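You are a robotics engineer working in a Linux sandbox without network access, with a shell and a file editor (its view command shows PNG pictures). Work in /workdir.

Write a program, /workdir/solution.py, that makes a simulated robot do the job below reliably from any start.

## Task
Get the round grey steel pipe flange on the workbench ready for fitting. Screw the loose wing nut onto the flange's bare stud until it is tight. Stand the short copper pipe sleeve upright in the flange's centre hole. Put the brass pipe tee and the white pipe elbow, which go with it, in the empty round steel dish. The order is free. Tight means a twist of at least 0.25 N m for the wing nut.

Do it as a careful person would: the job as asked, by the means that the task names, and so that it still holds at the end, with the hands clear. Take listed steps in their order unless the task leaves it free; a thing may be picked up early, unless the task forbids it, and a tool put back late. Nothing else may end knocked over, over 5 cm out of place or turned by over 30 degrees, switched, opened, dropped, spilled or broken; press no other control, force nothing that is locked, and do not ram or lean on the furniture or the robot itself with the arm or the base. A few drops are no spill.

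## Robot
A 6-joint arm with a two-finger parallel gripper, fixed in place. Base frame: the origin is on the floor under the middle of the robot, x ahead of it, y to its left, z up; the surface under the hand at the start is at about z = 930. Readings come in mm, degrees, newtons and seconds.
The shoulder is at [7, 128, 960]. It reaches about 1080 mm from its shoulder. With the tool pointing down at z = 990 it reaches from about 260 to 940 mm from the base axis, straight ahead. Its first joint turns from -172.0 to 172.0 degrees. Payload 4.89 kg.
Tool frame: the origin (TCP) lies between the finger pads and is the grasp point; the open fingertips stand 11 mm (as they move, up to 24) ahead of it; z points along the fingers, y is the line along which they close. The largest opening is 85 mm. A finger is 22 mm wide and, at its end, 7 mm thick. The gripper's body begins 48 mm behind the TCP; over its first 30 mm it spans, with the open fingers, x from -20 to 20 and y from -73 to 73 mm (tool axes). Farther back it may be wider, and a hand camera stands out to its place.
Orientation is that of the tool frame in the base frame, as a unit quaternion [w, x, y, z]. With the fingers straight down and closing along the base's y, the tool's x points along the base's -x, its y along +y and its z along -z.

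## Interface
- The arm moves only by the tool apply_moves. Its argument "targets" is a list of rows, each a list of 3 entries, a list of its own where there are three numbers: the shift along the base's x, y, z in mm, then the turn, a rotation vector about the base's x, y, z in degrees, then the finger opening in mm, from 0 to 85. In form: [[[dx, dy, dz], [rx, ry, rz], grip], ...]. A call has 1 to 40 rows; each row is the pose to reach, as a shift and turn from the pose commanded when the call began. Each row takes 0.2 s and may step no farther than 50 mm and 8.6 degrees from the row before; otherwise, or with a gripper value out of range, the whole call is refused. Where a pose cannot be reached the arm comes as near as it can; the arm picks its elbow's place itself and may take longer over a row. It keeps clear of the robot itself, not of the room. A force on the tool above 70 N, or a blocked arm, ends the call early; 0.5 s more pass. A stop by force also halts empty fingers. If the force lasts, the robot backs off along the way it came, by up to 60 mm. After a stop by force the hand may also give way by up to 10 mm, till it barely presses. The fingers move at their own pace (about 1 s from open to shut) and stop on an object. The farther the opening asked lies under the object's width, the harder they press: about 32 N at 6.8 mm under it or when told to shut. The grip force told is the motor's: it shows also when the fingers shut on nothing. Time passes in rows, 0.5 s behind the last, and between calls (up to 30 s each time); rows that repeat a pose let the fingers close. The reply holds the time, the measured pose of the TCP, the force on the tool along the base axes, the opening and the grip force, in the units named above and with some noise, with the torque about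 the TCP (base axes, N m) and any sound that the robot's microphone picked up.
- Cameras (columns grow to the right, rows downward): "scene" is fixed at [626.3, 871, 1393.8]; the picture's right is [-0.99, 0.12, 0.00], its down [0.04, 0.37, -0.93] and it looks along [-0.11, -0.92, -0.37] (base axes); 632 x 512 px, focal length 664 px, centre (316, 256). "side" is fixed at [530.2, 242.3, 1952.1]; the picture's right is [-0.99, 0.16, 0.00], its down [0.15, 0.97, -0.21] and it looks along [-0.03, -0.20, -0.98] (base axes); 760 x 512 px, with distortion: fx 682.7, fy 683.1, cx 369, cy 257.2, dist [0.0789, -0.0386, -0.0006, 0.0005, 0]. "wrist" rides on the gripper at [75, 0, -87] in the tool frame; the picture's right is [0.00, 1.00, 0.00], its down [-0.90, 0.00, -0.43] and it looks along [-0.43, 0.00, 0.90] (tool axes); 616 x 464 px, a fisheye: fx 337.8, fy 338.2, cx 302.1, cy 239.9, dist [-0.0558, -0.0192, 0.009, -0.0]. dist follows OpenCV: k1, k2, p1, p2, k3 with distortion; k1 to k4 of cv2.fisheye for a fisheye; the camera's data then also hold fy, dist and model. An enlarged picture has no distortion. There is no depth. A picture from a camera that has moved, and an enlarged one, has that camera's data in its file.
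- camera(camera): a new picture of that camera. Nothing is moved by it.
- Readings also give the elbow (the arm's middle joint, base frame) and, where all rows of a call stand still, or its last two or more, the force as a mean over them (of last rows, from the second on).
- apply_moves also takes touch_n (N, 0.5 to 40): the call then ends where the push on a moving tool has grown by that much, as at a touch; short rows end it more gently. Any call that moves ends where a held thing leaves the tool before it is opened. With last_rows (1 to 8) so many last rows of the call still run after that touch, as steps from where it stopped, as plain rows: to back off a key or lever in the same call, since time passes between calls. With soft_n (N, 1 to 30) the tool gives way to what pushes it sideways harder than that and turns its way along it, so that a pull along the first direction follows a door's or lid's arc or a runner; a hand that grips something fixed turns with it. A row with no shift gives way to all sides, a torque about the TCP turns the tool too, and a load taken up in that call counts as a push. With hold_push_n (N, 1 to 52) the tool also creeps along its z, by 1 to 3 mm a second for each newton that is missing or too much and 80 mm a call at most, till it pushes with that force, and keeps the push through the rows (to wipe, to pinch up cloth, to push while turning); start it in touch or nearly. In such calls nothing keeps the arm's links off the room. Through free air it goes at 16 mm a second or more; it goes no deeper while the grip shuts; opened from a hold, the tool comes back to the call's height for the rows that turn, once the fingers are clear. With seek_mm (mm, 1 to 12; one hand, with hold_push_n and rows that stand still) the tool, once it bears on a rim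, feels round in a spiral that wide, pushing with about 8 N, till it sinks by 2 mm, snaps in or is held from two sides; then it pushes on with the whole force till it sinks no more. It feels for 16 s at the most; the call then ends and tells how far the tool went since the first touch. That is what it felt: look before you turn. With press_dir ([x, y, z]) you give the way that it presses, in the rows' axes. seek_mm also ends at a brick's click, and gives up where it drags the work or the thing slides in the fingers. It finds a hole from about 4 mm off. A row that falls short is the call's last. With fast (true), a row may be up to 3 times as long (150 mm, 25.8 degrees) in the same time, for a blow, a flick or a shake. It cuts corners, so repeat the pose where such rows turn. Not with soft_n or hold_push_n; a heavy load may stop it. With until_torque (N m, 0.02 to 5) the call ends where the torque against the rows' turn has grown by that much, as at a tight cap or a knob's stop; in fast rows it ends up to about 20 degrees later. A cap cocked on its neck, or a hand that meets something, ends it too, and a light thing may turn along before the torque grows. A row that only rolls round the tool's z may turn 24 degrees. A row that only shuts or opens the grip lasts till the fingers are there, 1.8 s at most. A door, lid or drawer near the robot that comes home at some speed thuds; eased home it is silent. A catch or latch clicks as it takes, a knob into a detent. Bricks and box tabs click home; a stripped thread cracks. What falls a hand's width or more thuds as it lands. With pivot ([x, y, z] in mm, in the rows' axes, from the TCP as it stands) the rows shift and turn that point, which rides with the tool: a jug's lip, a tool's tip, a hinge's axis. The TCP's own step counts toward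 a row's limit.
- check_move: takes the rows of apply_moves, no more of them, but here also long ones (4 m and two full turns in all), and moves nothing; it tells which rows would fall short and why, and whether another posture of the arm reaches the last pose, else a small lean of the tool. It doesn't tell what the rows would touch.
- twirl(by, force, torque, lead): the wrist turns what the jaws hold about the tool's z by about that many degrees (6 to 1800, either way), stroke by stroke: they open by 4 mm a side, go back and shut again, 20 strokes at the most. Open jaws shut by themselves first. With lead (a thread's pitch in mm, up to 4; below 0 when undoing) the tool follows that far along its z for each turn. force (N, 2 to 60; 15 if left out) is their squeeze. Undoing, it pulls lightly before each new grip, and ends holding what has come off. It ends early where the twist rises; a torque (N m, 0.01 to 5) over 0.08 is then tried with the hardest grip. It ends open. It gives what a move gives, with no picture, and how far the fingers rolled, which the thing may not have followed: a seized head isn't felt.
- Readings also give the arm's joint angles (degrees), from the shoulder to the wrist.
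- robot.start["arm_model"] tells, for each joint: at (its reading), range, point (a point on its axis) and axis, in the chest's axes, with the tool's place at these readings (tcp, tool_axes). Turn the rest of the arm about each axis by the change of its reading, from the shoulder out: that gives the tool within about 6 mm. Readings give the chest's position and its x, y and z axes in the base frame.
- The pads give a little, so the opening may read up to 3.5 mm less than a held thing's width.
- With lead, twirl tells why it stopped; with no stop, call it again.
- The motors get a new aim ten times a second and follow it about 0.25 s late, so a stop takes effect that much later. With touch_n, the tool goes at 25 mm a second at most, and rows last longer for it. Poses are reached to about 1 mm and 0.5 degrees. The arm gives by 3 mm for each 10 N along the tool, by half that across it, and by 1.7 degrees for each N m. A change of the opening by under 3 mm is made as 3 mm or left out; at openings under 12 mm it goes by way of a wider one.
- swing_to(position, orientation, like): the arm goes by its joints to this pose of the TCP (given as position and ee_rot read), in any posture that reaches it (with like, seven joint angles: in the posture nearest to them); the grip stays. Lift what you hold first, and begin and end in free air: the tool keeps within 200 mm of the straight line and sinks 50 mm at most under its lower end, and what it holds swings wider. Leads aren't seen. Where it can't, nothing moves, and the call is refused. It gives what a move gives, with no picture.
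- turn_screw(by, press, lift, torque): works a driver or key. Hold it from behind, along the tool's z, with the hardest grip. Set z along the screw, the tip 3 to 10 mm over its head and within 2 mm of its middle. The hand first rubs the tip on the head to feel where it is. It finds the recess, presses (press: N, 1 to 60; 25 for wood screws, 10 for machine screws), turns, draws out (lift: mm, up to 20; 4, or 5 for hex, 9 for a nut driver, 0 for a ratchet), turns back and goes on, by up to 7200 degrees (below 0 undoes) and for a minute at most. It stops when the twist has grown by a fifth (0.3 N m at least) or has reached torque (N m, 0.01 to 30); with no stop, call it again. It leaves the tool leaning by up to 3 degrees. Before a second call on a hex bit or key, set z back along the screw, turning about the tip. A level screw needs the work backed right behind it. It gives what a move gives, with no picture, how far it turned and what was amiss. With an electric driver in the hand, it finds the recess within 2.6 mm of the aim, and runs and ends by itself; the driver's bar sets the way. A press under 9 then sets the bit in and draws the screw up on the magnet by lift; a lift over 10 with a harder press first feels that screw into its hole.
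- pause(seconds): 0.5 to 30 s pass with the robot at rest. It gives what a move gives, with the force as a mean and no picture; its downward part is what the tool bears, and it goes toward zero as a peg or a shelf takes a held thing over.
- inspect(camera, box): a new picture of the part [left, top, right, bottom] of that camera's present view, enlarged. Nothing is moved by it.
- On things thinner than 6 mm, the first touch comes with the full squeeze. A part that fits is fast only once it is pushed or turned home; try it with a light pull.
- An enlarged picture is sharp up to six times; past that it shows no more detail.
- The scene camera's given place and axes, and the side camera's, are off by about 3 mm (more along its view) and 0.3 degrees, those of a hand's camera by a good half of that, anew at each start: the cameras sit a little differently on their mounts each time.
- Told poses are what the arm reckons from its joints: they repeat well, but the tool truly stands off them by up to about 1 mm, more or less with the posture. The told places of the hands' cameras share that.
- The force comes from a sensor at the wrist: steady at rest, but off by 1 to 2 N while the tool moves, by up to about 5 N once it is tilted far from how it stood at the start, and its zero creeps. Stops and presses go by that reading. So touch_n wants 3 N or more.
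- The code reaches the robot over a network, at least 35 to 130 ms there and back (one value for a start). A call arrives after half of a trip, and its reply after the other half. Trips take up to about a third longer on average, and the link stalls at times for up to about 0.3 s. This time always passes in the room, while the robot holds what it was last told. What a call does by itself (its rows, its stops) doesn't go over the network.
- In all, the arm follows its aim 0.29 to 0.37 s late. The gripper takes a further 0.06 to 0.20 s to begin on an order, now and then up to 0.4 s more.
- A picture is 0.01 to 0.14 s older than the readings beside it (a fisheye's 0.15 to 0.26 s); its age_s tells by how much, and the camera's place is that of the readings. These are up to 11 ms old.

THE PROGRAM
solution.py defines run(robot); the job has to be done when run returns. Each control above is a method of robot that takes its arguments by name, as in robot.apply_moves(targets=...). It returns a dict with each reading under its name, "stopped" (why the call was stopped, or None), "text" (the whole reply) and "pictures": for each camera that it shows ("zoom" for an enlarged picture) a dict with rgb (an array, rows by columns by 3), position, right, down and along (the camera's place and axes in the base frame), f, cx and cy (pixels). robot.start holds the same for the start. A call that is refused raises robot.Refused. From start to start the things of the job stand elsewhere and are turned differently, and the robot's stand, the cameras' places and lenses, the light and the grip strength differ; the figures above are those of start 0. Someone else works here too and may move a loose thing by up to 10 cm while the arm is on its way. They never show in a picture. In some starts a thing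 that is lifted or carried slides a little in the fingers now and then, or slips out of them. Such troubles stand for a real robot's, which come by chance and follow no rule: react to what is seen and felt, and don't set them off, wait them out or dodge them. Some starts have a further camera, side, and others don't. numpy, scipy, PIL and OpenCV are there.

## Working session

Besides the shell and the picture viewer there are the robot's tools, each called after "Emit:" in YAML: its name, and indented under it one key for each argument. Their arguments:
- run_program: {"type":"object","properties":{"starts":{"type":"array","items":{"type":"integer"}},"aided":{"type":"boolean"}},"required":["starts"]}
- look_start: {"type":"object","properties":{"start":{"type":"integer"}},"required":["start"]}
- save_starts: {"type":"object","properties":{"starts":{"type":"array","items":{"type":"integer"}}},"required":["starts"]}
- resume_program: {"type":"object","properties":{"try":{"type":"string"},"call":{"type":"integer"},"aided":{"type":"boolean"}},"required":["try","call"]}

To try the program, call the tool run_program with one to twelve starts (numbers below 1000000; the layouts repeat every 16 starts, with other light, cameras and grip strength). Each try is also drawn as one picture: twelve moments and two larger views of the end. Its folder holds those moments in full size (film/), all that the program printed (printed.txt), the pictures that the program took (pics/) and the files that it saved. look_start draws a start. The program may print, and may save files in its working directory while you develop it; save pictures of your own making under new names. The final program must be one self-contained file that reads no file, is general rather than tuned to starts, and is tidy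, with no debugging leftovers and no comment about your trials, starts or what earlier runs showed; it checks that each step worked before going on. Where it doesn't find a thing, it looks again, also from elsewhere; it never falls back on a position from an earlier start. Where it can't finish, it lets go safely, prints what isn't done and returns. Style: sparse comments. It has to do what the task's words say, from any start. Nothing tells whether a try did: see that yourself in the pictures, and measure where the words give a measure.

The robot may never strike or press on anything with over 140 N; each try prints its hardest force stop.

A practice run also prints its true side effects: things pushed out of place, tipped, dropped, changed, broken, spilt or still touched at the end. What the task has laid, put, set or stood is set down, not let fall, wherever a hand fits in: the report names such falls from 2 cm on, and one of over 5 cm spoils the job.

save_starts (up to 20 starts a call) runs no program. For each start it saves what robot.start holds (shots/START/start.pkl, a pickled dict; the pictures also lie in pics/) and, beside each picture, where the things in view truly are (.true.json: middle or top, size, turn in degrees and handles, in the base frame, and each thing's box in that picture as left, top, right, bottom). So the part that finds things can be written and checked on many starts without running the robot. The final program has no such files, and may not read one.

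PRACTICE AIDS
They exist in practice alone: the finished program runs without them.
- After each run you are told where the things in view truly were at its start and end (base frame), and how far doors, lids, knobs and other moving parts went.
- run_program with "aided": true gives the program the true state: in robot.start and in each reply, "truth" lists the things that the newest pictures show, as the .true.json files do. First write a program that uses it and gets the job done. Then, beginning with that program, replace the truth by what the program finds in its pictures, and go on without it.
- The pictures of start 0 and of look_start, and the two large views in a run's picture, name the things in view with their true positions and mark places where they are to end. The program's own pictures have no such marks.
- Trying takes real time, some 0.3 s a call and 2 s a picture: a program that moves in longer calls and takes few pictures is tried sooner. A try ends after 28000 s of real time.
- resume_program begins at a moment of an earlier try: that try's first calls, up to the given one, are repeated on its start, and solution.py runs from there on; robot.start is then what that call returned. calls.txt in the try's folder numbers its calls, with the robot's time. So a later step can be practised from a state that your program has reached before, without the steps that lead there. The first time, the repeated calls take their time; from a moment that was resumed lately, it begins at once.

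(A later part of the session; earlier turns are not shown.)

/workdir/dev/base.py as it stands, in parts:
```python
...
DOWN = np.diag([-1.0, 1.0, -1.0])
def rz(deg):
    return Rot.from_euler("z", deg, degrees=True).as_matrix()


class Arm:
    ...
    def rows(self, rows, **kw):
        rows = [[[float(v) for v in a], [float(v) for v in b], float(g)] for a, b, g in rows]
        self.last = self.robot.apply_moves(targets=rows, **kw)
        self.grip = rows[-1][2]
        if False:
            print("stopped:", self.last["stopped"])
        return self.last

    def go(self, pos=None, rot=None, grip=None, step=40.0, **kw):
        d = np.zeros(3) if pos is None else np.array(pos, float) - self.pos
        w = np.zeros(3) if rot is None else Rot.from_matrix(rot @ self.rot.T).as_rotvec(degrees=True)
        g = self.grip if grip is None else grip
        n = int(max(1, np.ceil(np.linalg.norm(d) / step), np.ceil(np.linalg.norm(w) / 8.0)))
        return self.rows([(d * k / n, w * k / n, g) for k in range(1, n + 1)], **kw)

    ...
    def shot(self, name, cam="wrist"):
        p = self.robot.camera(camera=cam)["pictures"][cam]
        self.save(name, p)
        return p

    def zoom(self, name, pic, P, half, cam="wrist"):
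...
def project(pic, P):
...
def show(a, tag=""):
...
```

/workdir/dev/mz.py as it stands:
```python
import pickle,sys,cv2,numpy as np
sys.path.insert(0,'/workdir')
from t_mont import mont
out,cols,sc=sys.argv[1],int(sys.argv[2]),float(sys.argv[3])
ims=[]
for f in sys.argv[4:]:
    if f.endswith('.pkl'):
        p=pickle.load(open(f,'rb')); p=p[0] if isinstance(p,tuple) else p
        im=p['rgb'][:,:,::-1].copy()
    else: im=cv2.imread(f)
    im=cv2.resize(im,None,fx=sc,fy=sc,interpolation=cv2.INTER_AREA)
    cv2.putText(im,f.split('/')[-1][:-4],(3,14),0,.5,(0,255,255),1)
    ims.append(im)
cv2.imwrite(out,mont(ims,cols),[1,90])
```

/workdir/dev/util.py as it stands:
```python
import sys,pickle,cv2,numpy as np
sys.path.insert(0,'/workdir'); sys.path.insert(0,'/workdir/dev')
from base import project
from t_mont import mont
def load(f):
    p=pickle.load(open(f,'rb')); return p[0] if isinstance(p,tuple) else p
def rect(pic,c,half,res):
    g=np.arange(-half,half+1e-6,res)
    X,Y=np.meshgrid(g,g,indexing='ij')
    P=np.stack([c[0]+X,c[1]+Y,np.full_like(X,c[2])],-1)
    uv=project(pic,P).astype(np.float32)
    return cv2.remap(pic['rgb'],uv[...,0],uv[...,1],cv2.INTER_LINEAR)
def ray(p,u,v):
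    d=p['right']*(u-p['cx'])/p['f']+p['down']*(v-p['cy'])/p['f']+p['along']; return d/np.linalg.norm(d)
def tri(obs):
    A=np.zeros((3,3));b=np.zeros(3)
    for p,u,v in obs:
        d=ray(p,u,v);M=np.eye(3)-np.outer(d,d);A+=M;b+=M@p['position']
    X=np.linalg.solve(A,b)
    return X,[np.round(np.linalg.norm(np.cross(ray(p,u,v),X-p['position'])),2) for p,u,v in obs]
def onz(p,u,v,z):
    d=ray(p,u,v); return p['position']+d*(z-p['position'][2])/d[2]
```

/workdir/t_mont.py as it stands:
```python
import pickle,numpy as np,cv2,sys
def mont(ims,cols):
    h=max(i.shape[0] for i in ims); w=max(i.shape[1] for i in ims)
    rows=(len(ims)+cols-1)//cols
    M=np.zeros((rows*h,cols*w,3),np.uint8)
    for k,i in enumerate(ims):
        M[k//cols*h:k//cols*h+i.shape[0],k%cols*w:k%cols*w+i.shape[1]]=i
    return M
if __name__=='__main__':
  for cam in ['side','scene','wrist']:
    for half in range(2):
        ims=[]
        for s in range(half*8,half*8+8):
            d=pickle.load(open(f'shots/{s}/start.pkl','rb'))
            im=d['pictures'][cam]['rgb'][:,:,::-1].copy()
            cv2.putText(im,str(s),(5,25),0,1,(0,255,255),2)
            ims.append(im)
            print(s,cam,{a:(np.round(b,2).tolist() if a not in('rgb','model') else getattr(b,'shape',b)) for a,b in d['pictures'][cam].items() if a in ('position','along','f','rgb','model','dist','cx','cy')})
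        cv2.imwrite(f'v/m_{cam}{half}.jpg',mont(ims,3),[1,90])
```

```bash
cd /workdir; grep -n "166.2\|17[0-9]\.\|16[7-9]\." runs/005_start0/calls.txt; sed -i 's/x\[:150\]/x[:400]/' dev/base.py; cat dev/base.py > solution.py; cat >> solution.py <<'E'

def truth(a):
    r = a.robot.camera(camera="wrist")
    print("   truth", [(o["centre"], o["yaw"], o["tilt"]) for o in r.get("truth", []) if o["name"] in ("wing nut", "steel flange")])

def run(robot):
    a = Arm(robot)
    a.grip = 0
    Z = [0, 0, 0]
    a.last = robot.pause(seconds=0.5); show(a)
    a.rows([(Z, Z, 0)] * 8, hold_push_n=25); show(a, "push")
    for k in range(12):
        a.rows([(Z, [0, 0, -3], 0)] * 3, hold_push_n=25); show(a, "tight")
        if k % 4 == 3: truth(a)
        if a.last["torque"][2] > 0.7: break
    truth(a)
    for k in range(10):
        a.rows([(Z, [0, 0, 2], 0)] * 3, hold_push_n=25); show(a, "undo")
    truth(a)
E
```

```text
104:104 166.2 s apply_moves
105:105 167.9 s apply_moves
106:106 170.7 s apply_moves
107:107 171.6 s apply_moves
108:108 172.9 s apply_moves
109:109 174.1 s apply_moves
110:110 174.1 s camera
111:111 175.2 s pause
112:112 176.4 s apply_moves
113:113 177.7 s apply_moves
114:114 178.9 s apply_moves
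```

Emit:
resume_program:
  try: "005_start0"
  call: 111
  aided: true

```text
start 0: the program ran to its end; ended at 207 s after 29 calls; force stops 0; side effects: flange is still touched; wing nut is still touched; picture: runs/006_start0/film.png
truly, at the start (base frame, mm): steel flange middle [643.0, 205.0, 950.0], turned -91.0 degrees; copper coupling middle [511.0, 234.0, 940.0], turned 148.0 degrees; plastic elbow middle [440.0, -59.0, 940.0], turned -107.0 degrees; parts dish middle [820.0, -78.0, 946.0], turned 161.0 degrees; brass tee middle [531.0, 159.0, 938.0], turned 163.0 degrees; wing nut middle [490.0, 200.0, 940.0], turned 180.0 degrees; wing nut middle [642.0, 169.0, 955.0], turned -91.0 degrees; cross-head screwdriver middle [630.0, 410.0, 942.0], turned -85.0 degrees; bulb tester switch middle [738.0, 230.0, 958.0], turned to -0.0 degrees (shut 0.0, open 50.0)
truly, at the end (base frame, mm): steel flange middle [644.0, 205.0, 950.0], turned -89.0 degrees; copper coupling middle [511.0, 234.0, 940.0], turned 148.0 degrees; plastic elbow middle [440.0, -59.0, 940.0], turned -107.0 degrees; parts dish middle [820.0, -78.0, 946.0], turned 161.0 degrees; brass tee middle [531.0, 159.0, 938.0], turned 163.0 degrees; wing nut middle [643.0, 241.0, 956.0], turned 173.0 degrees; wing nut middle [645.0, 169.0, 955.0], turned -89.0 degrees; bulb tester switch middle [738.0, 230.0, 958.0], turned to -0.0 degrees (shut 0.0, open 50.0); bulb tester middle [810.0, 230.0, 986.0], turned -90.0 degrees; cross-head screwdriver middle [630.0, 410.0, 942.0], turned -85.0 degrees; bulb tester cord middle [919.0, 156.0, 1012.0]; water pump pliers middle [649.0, -101.0, 938.0], turned -120.0 degrees; bulb stand middle [910.0, 30.0, 952.0], turned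 180.0 degrees; light bulb middle [910.0, 30.0, 989.0], turned 180.0 degrees; cordless screwdriver bit middle [891.0, 490.0, 964.0], turned to -0.0 degrees (shut 0.0, open 360.0); bulb tester plug middle [951.0, 150.0, 1168.0], turned -90.0 degrees
truly, parts that move: bulb tester switch turns from 0 (shut) to 50 (open) degrees: -0 at the start, -0 to -0 on the way, -0 at the end; cordless screwdriver bit turns from 0 (shut) to 360 (open) degrees: -0 at the start, -0 to -0 on the way, -0 at the end
, 0.14, 0.39] g 17.6 31.9 j6 34.1 ['mean force: [0.09, -4.24, 25.34]'] 
tight 191.2 [646.5, 239.1, 968.0] yaw -26.9 z [0.25 0.06] F [-0.7, -6.0, 26.3] T [-0.11, 0.25, 0.35] g 17.6 32.4 j6 36.9 ['mean force: [-0.37, -4.97, 25.37]'] 
tight 192.5 [646.4, 238.9, 968.1] yaw -30.1 z [0.5 0.1] F [-0.7, -5.9, 26.7] T [-0.27, 0.22, 0.36] g 18.1 32.0 j6 40.1 ['mean force: [-0.81, -6.06, 26.02]'] 
tight 193.8 [646.2, 239.0, 968.0] yaw -32.7 z [ 0.44 -0.13] F [-0.5, -5.8, 26.3] T [-0.26, 0.24, 0.44] g 18.1 31.6 j6 42.7 ['mean force: [-0.71, -5.62, 25.51]'] 
   truth [([644.0, 205.0, 950.0], -89.0, 0), ([643.0, 241.0, 956.0], 173.0, 0), ([645.0, 169.0, 955.0], -89.0, 0)]
   truth [([644.0, 205.0, 950.0], -89.0, 0), ([643.0, 241.0, 956.0], 173.0, 0), ([645.0, 169.0, 955.0], -89.0, 0)]
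undo 195.2 [646.2, 239.0, 968.0] yaw -31.8 z [0.25 0.05] F [-0.5, -6.0, 26.6] T [-0.22, 0.29, -0.04] g 18.1 32.1 j6 41.8 ['mean force: [-0.39, -5.97, 25.2]'] 
undo 196.4 [646.0, 239.3, 968.0] yaw -30.0 z [ 0.47 -0.01] F [-3.6, -5.7, 26.7] T [-0.07, 0.38, -0.16] g 18.1 31.8 j6 40.1 ['mean force: [-1.83, -5.67, 25.66]'] 
undo 197.7 [646.0, 239.5, 967.9] yaw -27.8 z [0.36 0.03] F [-2.7, -2.4, 24.4] T [-0.12, 0.35, -0.18] g 17.6 32.0 j6 37.9 ['mean force: [-3.02, -3.57, 24.52]'] 
undo 199.0 [646.0, 239.7, 967.9] yaw -26.0 z [0.14 0.09] F [-3.4, -2.5, 26.5] T [-0.17, 0.24, -0.16] g 17.6 31.5 j6 36.1 ['mean force: [-3.54, -2.42, 25.71]'] 
undo 200.2 [645.9, 239.9, 967.9] yaw -23.9 z [0.14 0.09] F [-2.9, -3.4, 24.5] T [-0.01, 0.23, -0.15] g 17.6 32.0 j6 34.0 ['mean force: [-3.1, -3.27, 24.87]'] 
undo 201.5 [645.7, 240.0, 968.0] yaw -22.0 z [ 0.34 -0.07] F [-3.9, -1.8, 24.6] T [-0.17, 0.19, -0.13] g 17.2 31.3 j6 32.2 ['mean force: [-3.73, -2.11, 24.68]'] 
undo 202.8 [645.4, 240.2, 968.0] yaw -19.7 z [ 0.34 -0.06] F [-2.8, -2.9, 24.9] T [-0.05, 0.36, -0.13] g 17.2 32.2 j6 29.8 ['mean force: [-2.83, -2.95, 24.8]'] 
undo 204.0 [645.5, 240.3, 967.9] yaw -17.8 z [ 0.11 -0.02] F [-2.7, -3.0, 25.3] T [-0.02, 0.25, -0.1] g 16.8 31.7 j6 27.9 ['mean force: [-2.77, -2.95, 25.09]'] 
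undo 205.3 [645.3, 240.4, 968.0] yaw -15.9 z [ 0.34 -0.05] F [-3.2, -3.5, 25.1] T [0.04, 0.27, -0.06] g 16.8 31.5 j6 26.0 ['mean force: [-3.23, -3.44, 25.05]'] 
undo 206.6 [645.4, 240.4, 968.0] yaw -13.4 z [0.25 0.2 ] F [-1.8, 0.2, 24.2] T [-0.27, 0.34, 0.07] g 16.4 31.7 j6 23.4 ['mean force: [-2.95, -0.89, 24.65]'] 
   truth [([644.0, 205.0, 950.0], -89.0, 0), ([643.0, 241.0, 956.0], 173.0, 0), ([645.0, 169.0, 955.0], -89.0, 0)]
```

```bash
cd /workdir; d=$(ls -d runs/* | tail -1); cut -c1-170 $d/printed.txt
```

```text
 176.2 [644.6, 241.1, 972.1] yaw 2.2 z [-0.12  0.23] F [-2.4, 0.0, -0.4] T [0.01, 0.04, -0.23] g 16.0 31.6 j6 7.9 ['mean force: [-2.44, -0.03, -0.31]'] 
push 178.5 [645.3, 241.0, 967.9] yaw 2.3 z [0.22 0.23] F [-5.4, -0.2, 24.6] T [-0.11, 0.24, -0.2] g 16.0 31.6 j6 7.8 ['mean force: [-4.35, -0.06, 18.87]'] 
tight 179.7 [645.6, 240.9, 967.9] yaw -0.0 z [0.11 0.11] F [-2.1, 0.1, 26.9] T [-0.25, 0.26, 0.18] g 15.5 31.5 j6 10.1 ['mean force: [-3.44, 0.06, 25.58]'] 
tight 181.0 [645.8, 240.8, 967.9] yaw -2.7 z [0.23 0.11] F [-2.7, -0.8, 26.1] T [-0.11, 0.16, 0.42] g 16.0 32.5 j6 12.8 ['mean force: [-2.43, -0.79, 25.17]'] 
tight 182.3 [645.8, 240.6, 968.1] yaw -5.5 z [0.12 0.11] F [-2.0, -0.5, 24.6] T [-0.12, 0.19, 0.42] g 16.0 32.1 j6 15.6 ['mean force: [-2.16, -0.63, 25.24]'] 
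tight 183.5 [645.8, 240.4, 968.1] yaw -8.7 z [0.24 0.1 ] F [-2.2, -0.7, 24.4] T [-0.14, 0.18, 0.49] g 16.0 32.0 j6 18.8 ['mean force: [-2.41, -0.65, 24.56]'] 
   truth [([644.0, 205.0, 950.0], -88.0, 0), ([643.0, 241.0, 956.0], 175.0, 0), ([645.0, 169.0, 955.0], -88.0, 0)]
tight 184.9 [645.9, 240.4, 968.1] yaw -11.8 z [ 0.23 -0.02] F [-2.6, -3.2, 25.0] T [-0.11, 0.17, 0.5] g 16.4 31.6 j6 21.9 ['mean force: [-3.17, -3.54, 25.13]'] 
tight 186.1 [646.2, 240.2, 968.1] yaw -14.6 z [ 0.11 -0.01] F [-2.4, -4.2, 24.6] T [-0.05, 0.16, 0.45] g 16.4 31.7 j6 24.7 ['mean force: [-2.52, -4.32, 24.6]'] 
tight 187.4 [646.5, 240.0, 968.1] yaw -17.7 z [0.58 0.02] F [0.1, -3.0, 24.6] T [-0.14, 0.26, 0.43] g 16.8 31.4 j6 27.8 ['mean force: [0.2, -3.39, 24.57]'] 
tight 188.7 [646.3, 239.8, 968.1] yaw -20.6 z [ 0.45 -0.08] F [-0.6, -3.1, 26.5] T [-0.15, 0.2, 0.4] g 17.2 31.6 j6 30.7 ['mean force: [-0.38, -3.41, 25.85]'] 
   truth [([644.0, 205.0, 950.0], -88.0, 0), ([643.0, 241.0, 956.0], 173.0, 0), ([645.0, 169.0, 955.0], -88.0, 0)]
tight 190.0 [646.6, 239.5, 968.0] yaw -24.0 z [ 0.22 -0.05] F [-0.5, -4.5, 26.1] T [-0.02, 0.14, 0.39] g 17.6 31.9 j6 34.1 ['mean force: [0.09, -4.24, 25.34]'] 
tight 191.2 [646.5, 239.1, 968.0] yaw -26.9 z [0.25 0.06] F [-0.7, -6.0, 26.3] T [-0.11, 0.25, 0.35] g 17.6 32.4 j6 36.9 ['mean force: [-0.37, -4.97, 25.37]'] 
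tight 192.5 [646.4, 238.9, 968.1] yaw -30.1 z [0.5 0.1] F [-0.7, -5.9, 26.7] T [-0.27, 0.22, 0.36] g 18.1 32.0 j6 40.1 ['mean force: [-0.81, -6.06, 26.02]'] 
tight 193.8 [646.2, 239.0, 968.0] yaw -32.7 z [ 0.44 -0.13] F [-0.5, -5.8, 26.3] T [-0.26, 0.24, 0.44] g 18.1 31.6 j6 42.7 ['mean force: [-0.71, -5.62, 25.51]'] 
   truth [([644.0, 205.0, 950.0], -89.0, 0), ([643.0, 241.0, 956.0], 173.0, 0), ([645.0, 169.0, 955.0], -89.0, 0)]
   truth [([644.0, 205.0, 950.0], -89.0, 0), ([643.0, 241.0, 956.0], 173.0, 0), ([645.0, 169.0, 955.0], -89.0, 0)]
undo 195.2 [646.2, 239.0, 968.0] yaw -31.8 z [0.25 0.05] F [-0.5, -6.0, 26.6] T [-0.22, 0.29, -0.04] g 18.1 32.1 j6 41.8 ['mean force: [-0.39, -5.97, 25.2]'] 
undo 196.4 [646.0, 239.3, 968.0] yaw -30.0 z [ 0.47 -0.01] F [-3.6, -5.7, 26.7] T [-0.07, 0.38, -0.16] g 18.1 31.8 j6 40.1 ['mean force: [-1.83, -5.67, 25.66]'] 
undo 197.7 [646.0, 239.5, 967.9] yaw -27.8 z [0.36 0.03] F [-2.7, -2.4, 24.4] T [-0.12, 0.35, -0.18] g 17.6 32.0 j6 37.9 ['mean force: [-3.02, -3.57, 24.52]'] 
undo 199.0 [646.0, 239.7, 967.9] yaw -26.0 z [0.14 0.09] F [-3.4, -2.5, 26.5] T [-0.17, 0.24, -0.16] g 17.6 31.5 j6 36.1 ['mean force: [-3.54, -2.42, 25.71]'] 
undo 200.2 [645.9, 239.9, 967.9] yaw -23.9 z [0.14 0.09] F [-2.9, -3.4, 24.5] T [-0.01, 0.23, -0.15] g 17.6 32.0 j6 34.0 ['mean force: [-3.1, -3.27, 24.87]'] 
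undo 201.5 [645.7, 240.0, 968.0] yaw -22.0 z [ 0.34 -0.07] F [-3.9, -1.8, 24.6] T [-0.17, 0.19, -0.13] g 17.2 31.3 j6 32.2 ['mean force: [-3.73, -2.11, 24.68]'] 
undo 202.8 [645.4, 240.2, 968.0] yaw -19.7 z [ 0.34 -0.06] F [-2.8, -2.9, 24.9] T [-0.05, 0.36, -0.13] g 17.2 32.2 j6 29.8 ['mean force: [-2.83, -2.95, 24.8]'] 
undo 204.0 [645.5, 240.3, 967.9] yaw -17.8 z [ 0.11 -0.02] F [-2.7, -3.0, 25.3] T [-0.02, 0.25, -0.1] g 16.8 31.7 j6 27.9 ['mean force: [-2.77, -2.95, 25.09]'] 
undo 205.3 [645.3, 240.4, 968.0] yaw -15.9 z [ 0.34 -0.05] F [-3.2, -3.5, 25.1] T [0.04, 0.27, -0.06] g 16.8 31.5 j6 26.0 ['mean force: [-3.23, -3.44, 25.05]'] 
undo 206.6 [645.4, 240.4, 968.0] yaw -13.4 z [0.25 0.2 ] F [-1.8, 0.2, 24.2] T [-0.27, 0.34, 0.07] g 16.4 31.7 j6 23.4 ['mean force: [-2.95, -0.89, 24.65]'] 
   truth [([644.0, 205.0, 950.0], -89.0, 0), ([643.0, 241.0, 956.0], 173.0, 0), ([645.0, 169.0, 955.0], -89.0, 0)]
```

```bash
cd /workdir; cat dev/base.py > solution.py; cat >> solution.py <<'E'

def truth(a):
    r = a.robot.camera(camera="wrist")
    print("   truth", [(o["centre"], o["yaw"], o["tilt"]) for o in r.get("truth", []) if o["name"] in ("wing nut", "steel flange")])

def run(robot):
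    a = Arm(robot)
    a.grip = 0
    Z = [0, 0, 0]
    a.last = robot.pause(seconds=0.5); show(a)
    a.rows([(Z, Z, 26)])
    a.go([643.2, 241.0, 983], DOWN); show(a)
    a.rows([(Z, Z, 10)]); show(a, "shut")
    a.rows([([0, 0, -k], Z, 10) for k in range(1, 6)], touch_n=4); show(a, "touch")
    a.rows([(Z, Z, 10)] * 10, hold_push_n=25); show(a, "push")
    p = a.shot("on"); a.zoom("onz", p, a.pos - [0, 0, 22], 60)
    for k in range(16):
        a.rows([(Z, [0, 0, -3], 10)] * 3, hold_push_n=25); show(a, "tight")
        if k % 4 == 3: truth(a)
        if a.last["torque"][2] > 0.65: break
    truth(a)
    p = a.shot("on2"); a.zoom("on2z", p, a.pos - [0, 0, 22], 60)
    for k in range(20):
        a.rows([(Z, [0, 0, 3], 10)] * 3, hold_push_n=25); show(a, "undo")
        if k % 4 == 3: truth(a)
E
```

```text
(no output)
```

Emit:
resume_program:
  try: "005_start0"
  call: 111
  aided: true

```text
start 0: the program ran to its end; ended at 232 s after 56 calls; force stops 0; side effects: flange is still touched; wing nut is still touched; picture: runs/007_start0/film.png
truly, at the start (base frame, mm): steel flange middle [643.0, 205.0, 950.0], turned -91.0 degrees; copper coupling middle [511.0, 234.0, 940.0], turned 148.0 degrees; plastic elbow middle [440.0, -59.0, 940.0], turned -107.0 degrees; parts dish middle [820.0, -78.0, 946.0], turned 161.0 degrees; brass tee middle [531.0, 159.0, 938.0], turned 163.0 degrees; wing nut middle [490.0, 200.0, 940.0], turned 180.0 degrees; wing nut middle [642.0, 169.0, 955.0], turned -91.0 degrees; cross-head screwdriver middle [630.0, 410.0, 942.0], turned -85.0 degrees; bulb tester switch middle [738.0, 230.0, 958.0], turned to -0.0 degrees (shut 0.0, open 50.0)
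truly, at the end (base frame, mm): steel flange middle [636.0, 206.0, 950.0], turned -101.0 degrees; copper coupling middle [511.0, 234.0, 940.0], turned 148.0 degrees; plastic elbow middle [440.0, -59.0, 940.0], turned -107.0 degrees; parts dish middle [820.0, -78.0, 946.0], turned 161.0 degrees; brass tee middle [531.0, 159.0, 938.0], turned 163.0 degrees; wing nut middle [643.0, 242.0, 956.0], turned 173.0 degrees; wing nut middle [629.0, 171.0, 955.0], turned -101.0 degrees; bulb tester switch middle [738.0, 230.0, 958.0], turned to -0.0 degrees (shut 0.0, open 50.0); bulb tester middle [810.0, 230.0, 986.0], turned -90.0 degrees; cross-head screwdriver middle [630.0, 410.0, 942.0], turned -85.0 degrees; bulb tester cord middle [919.0, 156.0, 1012.0]; water pump pliers middle [649.0, -101.0, 938.0], turned -120.0 degrees; light bulb middle [910.0, 30.0, 989.0], turned 180.0 degrees; bulb stand middle [910.0, 30.0, 952.0], turned 180.0 degrees; bulb tester plug middle [951.0, 150.0, 1168.0], turned -90.0 degrees; right wood screw middle [720.0, 610.0, 975.0], slid to 0.0 (shut 0.0, open 20.0)
truly, parts that move: bulb tester switch turns from 0 (shut) to 50 (open) degrees: -0 at the start, -0 to -0 on the way, -0 at the end; cordless screwdriver bit turns from 0 (shut) to 360 (open) degrees: -0 at the start, -0 to -0 on the way, -0 at the end; right wood screw slides from 0 (shut) to 20 (open) mm: 0 at the start, 0 to 0 on the way, 0 at the end
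.1, 241.2, 980.2] yaw -23.9 z [ 0.31 -0.18] F [-1.7, -0.2, 26.8] T [-0.06, 0.19, -0.06] g 7.6 1.0 j6 34.2 ['mean force: [-1.78, -0.32, 25.75]'] 
   truth [([636.0, 206.0, 950.0], -101.0, 0), ([643.0, 242.0, 955.0], 155.0, 0), ([629.0, 171.0, 955.0], -101.0, 0)]
undo 217.6 [644.0, 241.2, 980.2] yaw -21.0 z [ 0.34 -0.06] F [-1.4, -0.3, 24.8] T [-0.09, 0.2, -0.07] g 7.6 0.6 j6 31.2 ['mean force: [-1.37, -0.36, 25.04]'] 
undo 218.8 [644.0, 241.2, 980.2] yaw -17.8 z [0.26 0.19] F [-2.7, -0.3, 25.3] T [-0.12, 0.05, -0.08] g 7.6 1.2 j6 28.0 ['mean force: [-2.38, -0.45, 24.44]'] 
undo 220.1 [643.8, 241.2, 980.2] yaw -14.8 z [0.61 0.27] F [-2.3, -0.7, 25.9] T [-0.06, 0.17, -0.12] g 7.6 1.2 j6 25.0 ['mean force: [-1.98, -0.64, 25.59]'] 
undo 221.4 [643.7, 241.2, 980.3] yaw -12.2 z [ 0.68 -0.07] F [-2.2, -0.7, 26.2] T [0.0, 0.13, -0.22] g 8.8 3.0 j6 22.4 ['mean force: [-2.21, -0.5, 25.59]'] 
   truth [([636.0, 206.0, 950.0], -101.0, 0), ([643.0, 242.0, 955.0], 155.0, 0), ([629.0, 171.0, 955.0], -101.0, 0)]
undo 222.7 [643.7, 241.0, 980.3] yaw -9.3 z [0.7  0.17] F [-2.2, -0.6, 24.3] T [-0.01, 0.04, -0.28] g 9.9 6.1 j6 19.5 ['mean force: [-2.08, -0.69, 25.07]'] 
undo 224.0 [643.9, 240.9, 980.2] yaw -6.8 z [0.7  0.19] F [-3.1, -0.7, 25.4] T [0.02, -0.04, -0.36] g 11.2 9.2 j6 16.8 ['mean force: [-2.8, -0.73, 24.89]'] 
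undo 225.8 [644.0, 240.9, 980.2] yaw -3.4 z [0.69 0.21] F [-1.7, -1.2, 26.4] T [0.08, 0.15, -0.48] g 12.0 17.7 j6 13.6 ['mean force: [-1.81, -0.9, 26.12]'] 
undo 227.1 [644.0, 240.9, 980.2] yaw -0.7 z [0.69 0.34] F [-2.1, -0.6, 26.4] T [-0.04, 0.1, -0.48] g 12.0 18.0 j6 10.8 ['mean force: [-1.92, -0.43, 25.65]'] 
   truth [([636.0, 206.0, 950.0], -101.0, 0), ([643.0, 242.0, 955.0], 160.0, 0), ([629.0, 171.0, 955.0], -101.0, 0)]
undo 228.4 [644.1, 241.0, 980.2] yaw 2.3 z [0.68 0.24] F [-2.1, -0.5, 24.3] T [-0.02, 0.08, -0.48] g 12.0 17.4 j6 7.8 ['mean force: [-2.09, -0.32, 24.57]'] 
undo 229.7 [644.1, 241.1, 980.2] yaw 5.5 z [0.68 0.26] F [-2.1, -1.0, 26.2] T [0.03, 0.12, -0.42] g 12.0 17.5 j6 4.6 ['mean force: [-2.24, -0.95, 25.63]'] 
undo 231.0 [644.1, 241.2, 980.2] yaw 8.7 z [0.67 0.28] F [-2.6, -1.4, 26.5] T [0.08, 0.07, -0.34] g 12.0 17.5 j6 1.4 ['mean force: [-2.2, -1.32, 25.93]'] 
undo 232.2 [644.2, 241.3, 980.2] yaw 11.7 z [0.56 0.17] F [-1.5, -1.1, 24.5] T [0.03, 0.12, -0.28] g 11.6 16.6 j6 -1.5 ['mean force: [-1.83, -0.79, 24.86]'] 
   truth [([636.0, 206.0, 950.0], -101.0, 0), ([643.0, 242.0, 956.0], 173.0, 0), ([629.0, 171.0, 955.0], -101.0, 0)]
```

```bash
cd /workdir; d=$(ls -d runs/* | tail -1); cut -c1-135 $d/printed.txt | head -34; cd $d; python3 ../../dev/mz.py ../../v/a.jpg 2 0.7 onz.pkl on2z.pkl
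```

```text
 176.2 [644.6, 241.1, 972.1] yaw 2.2 z [-0.12  0.23] F [-2.4, 0.0, -0.4] T [0.01, 0.04, -0.23] g 16.0 31.6 j6 7.9 ['mean force: [-2.44,
 178.1 [643.3, 241.2, 982.8] yaw 0.0 z [-0.11  0.23] F [0.4, 0.2, -0.6] T [-0.01, 0.07, -0.04] g 26.0 0.0 j6 10.1 [] 
shut 179.4 [643.4, 241.2, 982.9] yaw 0.0 z [-0.11  0.23] F [0.3, -0.2, -0.6] T [0.03, 0.04, -0.03] g 9.9 0.0 j6 10.1 ['mean force: [0.4
touch 181.2 [643.8, 241.0, 980.7] yaw 0.0 z [-0.11  0.23] F [0.0, -0.2, -0.1] T [0.03, 0.0, -0.01] g 9.9 0.1 j6 10.1 ["stopped in row 5
push 183.9 [643.7, 241.0, 980.4] yaw -0.0 z [0.23 0.23] F [-5.2, -0.8, 24.4] T [-0.04, 0.12, -0.02] g 9.9 0.1 j6 10.1 ['mean force: [-4
tight 185.3 [644.0, 241.2, 980.4] yaw -2.6 z [ 0.34 -0.12] F [-4.9, -0.7, 25.4] T [0.03, 0.11, 0.04] g 9.9 0.4 j6 12.9 ['mean force: [-
tight 186.5 [644.2, 241.1, 980.4] yaw -5.6 z [ 0.57 -0.03] F [-1.0, -0.6, 24.4] T [-0.1, 0.2, 0.02] g 9.9 0.7 j6 15.9 ['mean force: [-1
tight 187.8 [644.1, 241.0, 980.2] yaw -8.5 z [ 0.57 -0.04] F [-0.8, -0.8, 25.8] T [-0.08, 0.27, 0.03] g 9.9 0.5 j6 18.8 ['mean force: [
tight 189.1 [644.4, 240.8, 980.2] yaw -11.6 z [ 0.57 -0.06] F [-2.0, -1.0, 24.3] T [-0.05, 0.1, 0.02] g 9.9 0.5 j6 21.8 ['mean force: [
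   truth [([644.0, 205.0, 950.0], -88.0, 0), ([643.0, 241.0, 956.0], -180.0, 0), ([645.0, 169.0, 955.0], -88.0, 0)]
tight 190.4 [644.6, 240.8, 980.2] yaw -14.5 z [ 0.45 -0.06] F [-1.7, -0.7, 24.8] T [-0.08, 0.13, 0.04] g 9.9 0.2 j6 24.7 ['mean force: 
tight 191.7 [644.7, 240.9, 980.2] yaw -17.5 z [0.7  0.01] F [1.1, -0.7, 25.7] T [-0.09, 0.07, 0.12] g 11.2 2.4 j6 27.7 ['mean force: [1
tight 193.5 [644.9, 240.9, 980.2] yaw -20.0 z [0.58 0.01] F [1.3, -1.0, 25.5] T [-0.13, 0.05, 0.32] g 12.0 18.5 j6 30.2 ['mean force: [
tight 194.8 [644.9, 240.8, 980.2] yaw -23.2 z [0.72 0.09] F [1.8, -1.3, 23.4] T [-0.03, 0.14, 0.39] g 12.0 18.2 j6 33.4 ['mean force: [
   truth [([644.0, 205.0, 950.0], -88.0, 0), ([643.0, 241.0, 955.0], 177.0, 0), ([645.0, 169.0, 955.0], -88.0, 0)]
tight 196.1 [644.8, 240.7, 980.2] yaw -26.0 z [ 0.7  -0.04] F [1.7, -0.9, 26.1] T [-0.09, 0.21, 0.45] g 12.0 17.8 j6 36.2 ['mean force:
tight 197.4 [644.8, 240.6, 980.2] yaw -28.7 z [ 0.69 -0.06] F [1.2, -0.9, 26.2] T [-0.1, 0.14, 0.44] g 12.0 18.8 j6 38.9 ['mean force: 
tight 198.7 [644.8, 240.4, 980.2] yaw -31.9 z [ 0.69 -0.08] F [1.1, -1.4, 24.1] T [0.0, 0.05, 0.41] g 12.0 18.4 j6 42.2 ['mean force: [
tight 199.9 [644.7, 240.5, 980.2] yaw -34.7 z [ 0.8  -0.13] F [1.4, -0.2, 25.7] T [-0.2, 0.13, 0.55] g 12.5 19.1 j6 45.0 ['mean force: 
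   truth [([643.0, 205.0, 950.0], -90.0, 0), ([643.0, 241.0, 955.0], 166.0, 0), ([643.0, 169.0, 955.0], -90.0, 0)]
tight 201.3 [644.7, 240.6, 980.2] yaw -37.6 z [ 0.69 -0.11] F [1.5, -0.1, 23.8] T [-0.16, 0.04, 0.52] g 12.5 19.5 j6 47.9 ['mean force:
tight 202.6 [644.7, 240.6, 980.2] yaw -40.5 z [ 0.68 -0.13] F [1.9, -0.9, 24.4] T [-0.06, 0.12, 0.53] g 12.7 19.6 j6 50.8 ['mean force:
tight 203.9 [644.6, 240.6, 980.2] yaw -43.5 z [ 0.79 -0.19] F [0.9, 0.0, 25.8] T [-0.17, 0.06, 0.56] g 12.7 20.2 j6 53.9 ['mean force: 
tight 205.1 [644.6, 240.6, 980.2] yaw -46.9 z [ 0.78 -0.21] F [1.1, -1.2, 25.7] T [0.0, 0.14, 0.55] g 12.7 20.7 j6 57.1 ['mean force: [
   truth [([636.0, 206.0, 950.0], -101.0, 0), ([643.0, 242.0, 955.0], 155.0, 0), ([629.0, 171.0, 955.0], -101.0, 0)]
   truth [([636.0, 206.0, 950.0], -101.0, 0), ([643.0, 242.0, 955.0], 155.0, 0), ([629.0, 171.0, 955.0], -101.0, 0)]
undo 206.6 [644.5, 240.7, 980.2] yaw -44.2 z [ 0.68 -0.15] F [-1.1, -0.7, 24.2] T [-0.06, 0.2, 0.29] g 12.0 17.5 j6 54.4 ['mean force: 
undo 208.6 [644.6, 240.6, 980.3] yaw -41.5 z [0.62 0.01] F [0.7, -1.2, 23.7] T [-0.04, 0.05, 0.14] g 10.8 7.4 j6 51.7 ['mean force: [-0
undo 209.9 [644.5, 240.7, 980.2] yaw -38.9 z [0.62 0.03] F [-2.2, -0.7, 23.6] T [-0.04, 0.12, 0.07] g 9.7 5.8 j6 49.1 ['mean force: [-2
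undo 211.1 [644.4, 240.7, 980.2] yaw -35.7 z [0.43 0.22] F [-2.2, -0.9, 24.3] T [-0.01, 0.08, -0.03] g 8.4 3.3 j6 45.9 ['mean force: [-
   truth [([636.0, 206.0, 950.0], -101.0, 0), ([643.0, 242.0, 955.0], 155.0, 0), ([629.0, 171.0, 955.0], -101.0, 0)]
undo 212.4 [644.4, 240.8, 980.2] yaw -32.8 z [0.32 0.27] F [-2.2, -1.3, 26.5] T [0.03, 0.13, -0.07] g 8.0 1.6 j6 42.9 ['mean force: [-2
undo 213.7 [644.2, 241.0, 980.3] yaw -29.9 z [0.5 0.1] F [-1.8, -0.6, 24.6] T [-0.05, 0.16, -0.08] g 7.6 1.5 j6 40.0 ['mean force: [-2.
undo 215.0 [644.1, 241.0, 980.3] yaw -27.1 z [0.41 0.25] F [-2.5, -0.3, 24.9] T [-0.11, 0.07, -0.07] g 7.6 0.9 j6 37.2 ['mean force: [-
```

View /workdir/v/a.jpg

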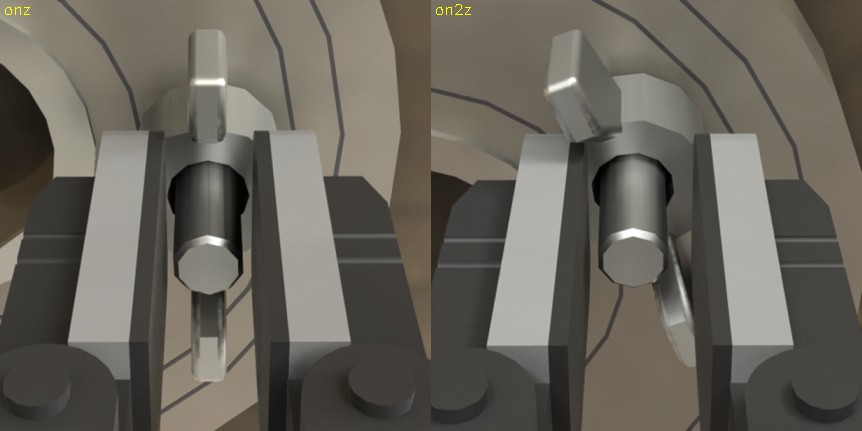

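```bash
cd /workdir
python3 - <<'E'
import pickle
for s in (3,9,11,15):
    d=pickle.load(open(f'/workdir/shots/{s}/start.pkl','rb')); print(d['chest position'],d['arm_model']['point'][0],d['joint angles'],d['arm_model']['range'])
E
cat dev/base.py > solution.py; cat >> solution.py <<'E'

def run(robot):
    a = Arm(robot)
    sc = robot.start["pictures"]["scene"]
    P = np.array([560, 400, 1130.])
    a.go(P, DOWN)
    for yaw, gs in ((0, (30,)), (90, (85, 45, 26, 10))):
        for g in gs:
            zt = np.cross(sc["along"], sc["right"]); zt *= -np.sign(zt[2])
            xt = sc["right"] if yaw == 0 else sc["along"]
            R = np.stack([xt, np.cross(zt, xt), zt], 1)
            a.go(P, Rot.from_matrix(R).as_matrix(), grip=g)
            a.rows([([0,0,0],[0,0,0],g)])
            a.zoom(f"hand_{yaw}_{g}", sc, P - 110 * zt, 200, cam="scene")
    a.go([560, 300, 1200], DOWN, grip=85)
    a.go(None, rz(-90) @ DOWN)
    a.go([560, 200, 1250], Rot.from_euler("x", -65, degrees=True).as_matrix() @ rz(-90) @ DOWN)
    a.shot("lamp")
    a.go([560, 200, 1350], Rot.from_euler("x", -100, degrees=True).as_matrix() @ rz(-90) @ DOWN)
    a.shot("lamp2")
E
```

```text
[-0.0, -0.0, 959.9] [60.0, 0.0, 0.0] [58.8, -3.9, 0.0, 87.0, 83.1, 90.0, 58.8] [[-170.0, 170.0], [-95.0, 112.0], [0.0, 0.0], [2.0, 164.0], [-66.0, 273.0], [-170.0, 170.0], [-175.0, 175.0]]
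[0.0, -0.1, 960.0] [60.0, 0.0, 0.0] [-54.1, -22.3, 0.0, 92.5, 70.1, 89.9, -54.0] [[-170.0, 170.0], [-95.0, 112.0], [0.0, 0.0], [2.0, 164.0], [-66.0, 273.0], [-170.0, 170.0], [-175.0, 175.0]]
[-0.2, -0.1, 960.0] [60.0, 0.0, 0.0] [-46.5, -20.5, 0.0, 84.4, 64.0, 90.0, -46.4] [[-170.0, 170.0], [-95.0, 112.0], [0.0, 0.0], [2.0, 164.0], [-66.0, 273.0], [-170.0, 170.0], [-175.0, 175.0]]
[-0.1, 0.0, 959.8] [60.0, 0.0, 0.0] [7.9, 1.9, 0.0, 80.9, 82.8, 90.0, 7.9] [[-170.0, 170.0], [-95.0, 112.0], [0.0, 0.0], [2.0, 164.0], [-66.0, 273.0], [-170.0, 170.0], [-175.0, 175.0]]
```

Emit:
run_program:
  starts: [0]

```text
start 0: the program ran to its end; ended at 26 s after 22 calls; force stops 0; side effects: none; picture: runs/008_start0/film.png
truly, at the start (base frame, mm): steel flange middle [643.0, 205.0, 950.0], turned -91.0 degrees; copper coupling middle [511.0, 234.0, 940.0], turned 148.0 degrees; plastic elbow middle [440.0, -59.0, 940.0], turned -107.0 degrees; parts dish middle [820.0, -78.0, 946.0], turned 161.0 degrees; brass tee middle [531.0, 159.0, 938.0], turned 163.0 degrees; wing nut middle [490.0, 200.0, 940.0], turned 180.0 degrees; wing nut middle [642.0, 169.0, 955.0], turned -91.0 degrees; cross-head screwdriver middle [630.0, 410.0, 942.0], turned -85.0 degrees; bulb tester switch middle [738.0, 230.0, 958.0], turned to -0.0 degrees (shut 0.0, open 50.0)
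truly, at the end (base frame, mm): steel flange middle [643.0, 205.0, 950.0], turned -91.0 degrees; copper coupling middle [511.0, 234.0, 940.0], turned 148.0 degrees; plastic elbow middle [440.0, -59.0, 940.0], turned -107.0 degrees; parts dish middle [820.0, -78.0, 946.0], turned 161.0 degrees; brass tee middle [531.0, 159.0, 938.0], turned 163.0 degrees; wing nut middle [642.0, 169.0, 955.0], turned -91.0 degrees; wing nut middle [490.0, 200.0, 940.0], turned 180.0 degrees; bulb tester switch middle [738.0, 230.0, 958.0], turned to -0.0 degrees (shut 0.0, open 50.0); bulb tester plug middle [951.0, 150.0, 1168.0], turned -90.0 degrees; bulb tester middle [810.0, 230.0, 986.0], turned -90.0 degrees
truly, parts that move: bulb tester switch turns from 0 (shut) to 50 (open) degrees: -0 at the start, -0 to -0 on the way, -0 at the end; middle wood screw slides from 0 (shut) to 20 (open) mm: 0 at the start, 0 to 0 on the way, 0 at the end; cordless screwdriver bit turns from 0 (shut) to 360 (open) degrees: -0 at the start, -0 to -0 on the way, -0 at the end; cordless screwdriver trigger slides from 0 (shut) to 4 (open) mm: -0 at the start, -0 to -0 on the way, -0 at the end
```

```bash
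cd /workdir; d=$(ls -d runs/* | tail -1); cat > /tmp/a.py <<E
import sys; sys.path.insert(0,'/workdir/dev')
from util import *
from scipy.spatial.transform import Rotation as Rot
ims=[]
for n in ('0_30','90_85','90_45','90_26'):
    p,r=pickle.load(open('$d/hand_%s.pkl'%n,'rb'))
    w,x,y,z=r['ee_rot'];R=Rot.from_quat([x,y,z,w]).as_matrix();P=np.array(r['position'])
    U,V=np.meshgrid(np.arange(-120,120,.6),np.arange(-270,40,.6))
    Q=P+U[...,None]*R[:,0 if n[0]=='0' else 1]+V[...,None]*R[:,2]
    uv=project(p,Q).astype(np.float32)
    im=cv2.remap(p['rgb'],uv[...,0],uv[...,1],1)[:,:,::-1].copy()
    im=(255*(im/255.)**0.6).astype(np.uint8)
    for u in range(-100,101,20):
        cv2.line(im,(int((u+120)/.6),0),(int((u+120)/.6),600),(0,200,0) if u else (0,0,255),1); cv2.putText(im,str(u),(int((u+120)/.6)-10,512),0,.35,(0,255,255))
    for v in range(-260,41,20):
        cv2.line(im,(0,int((v+270)/.6)),(12 if v%40 else 400,int((v+270)/.6)),(0,200,0) if v else (0,0,255),1); cv2.putText(im,str(v),(0,int((v+270)/.6)),0,.35,(0,255,255))
    ims.append(im)
cv2.imwrite('v/a.jpg',mont(ims,4))
E
python3 /tmp/a.py; cd $d;  python3 ../../dev/mz.py ../../v/b.jpg 2 0.8 lamp.pkl lamp2.pkl
```

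```text
(no output)
```

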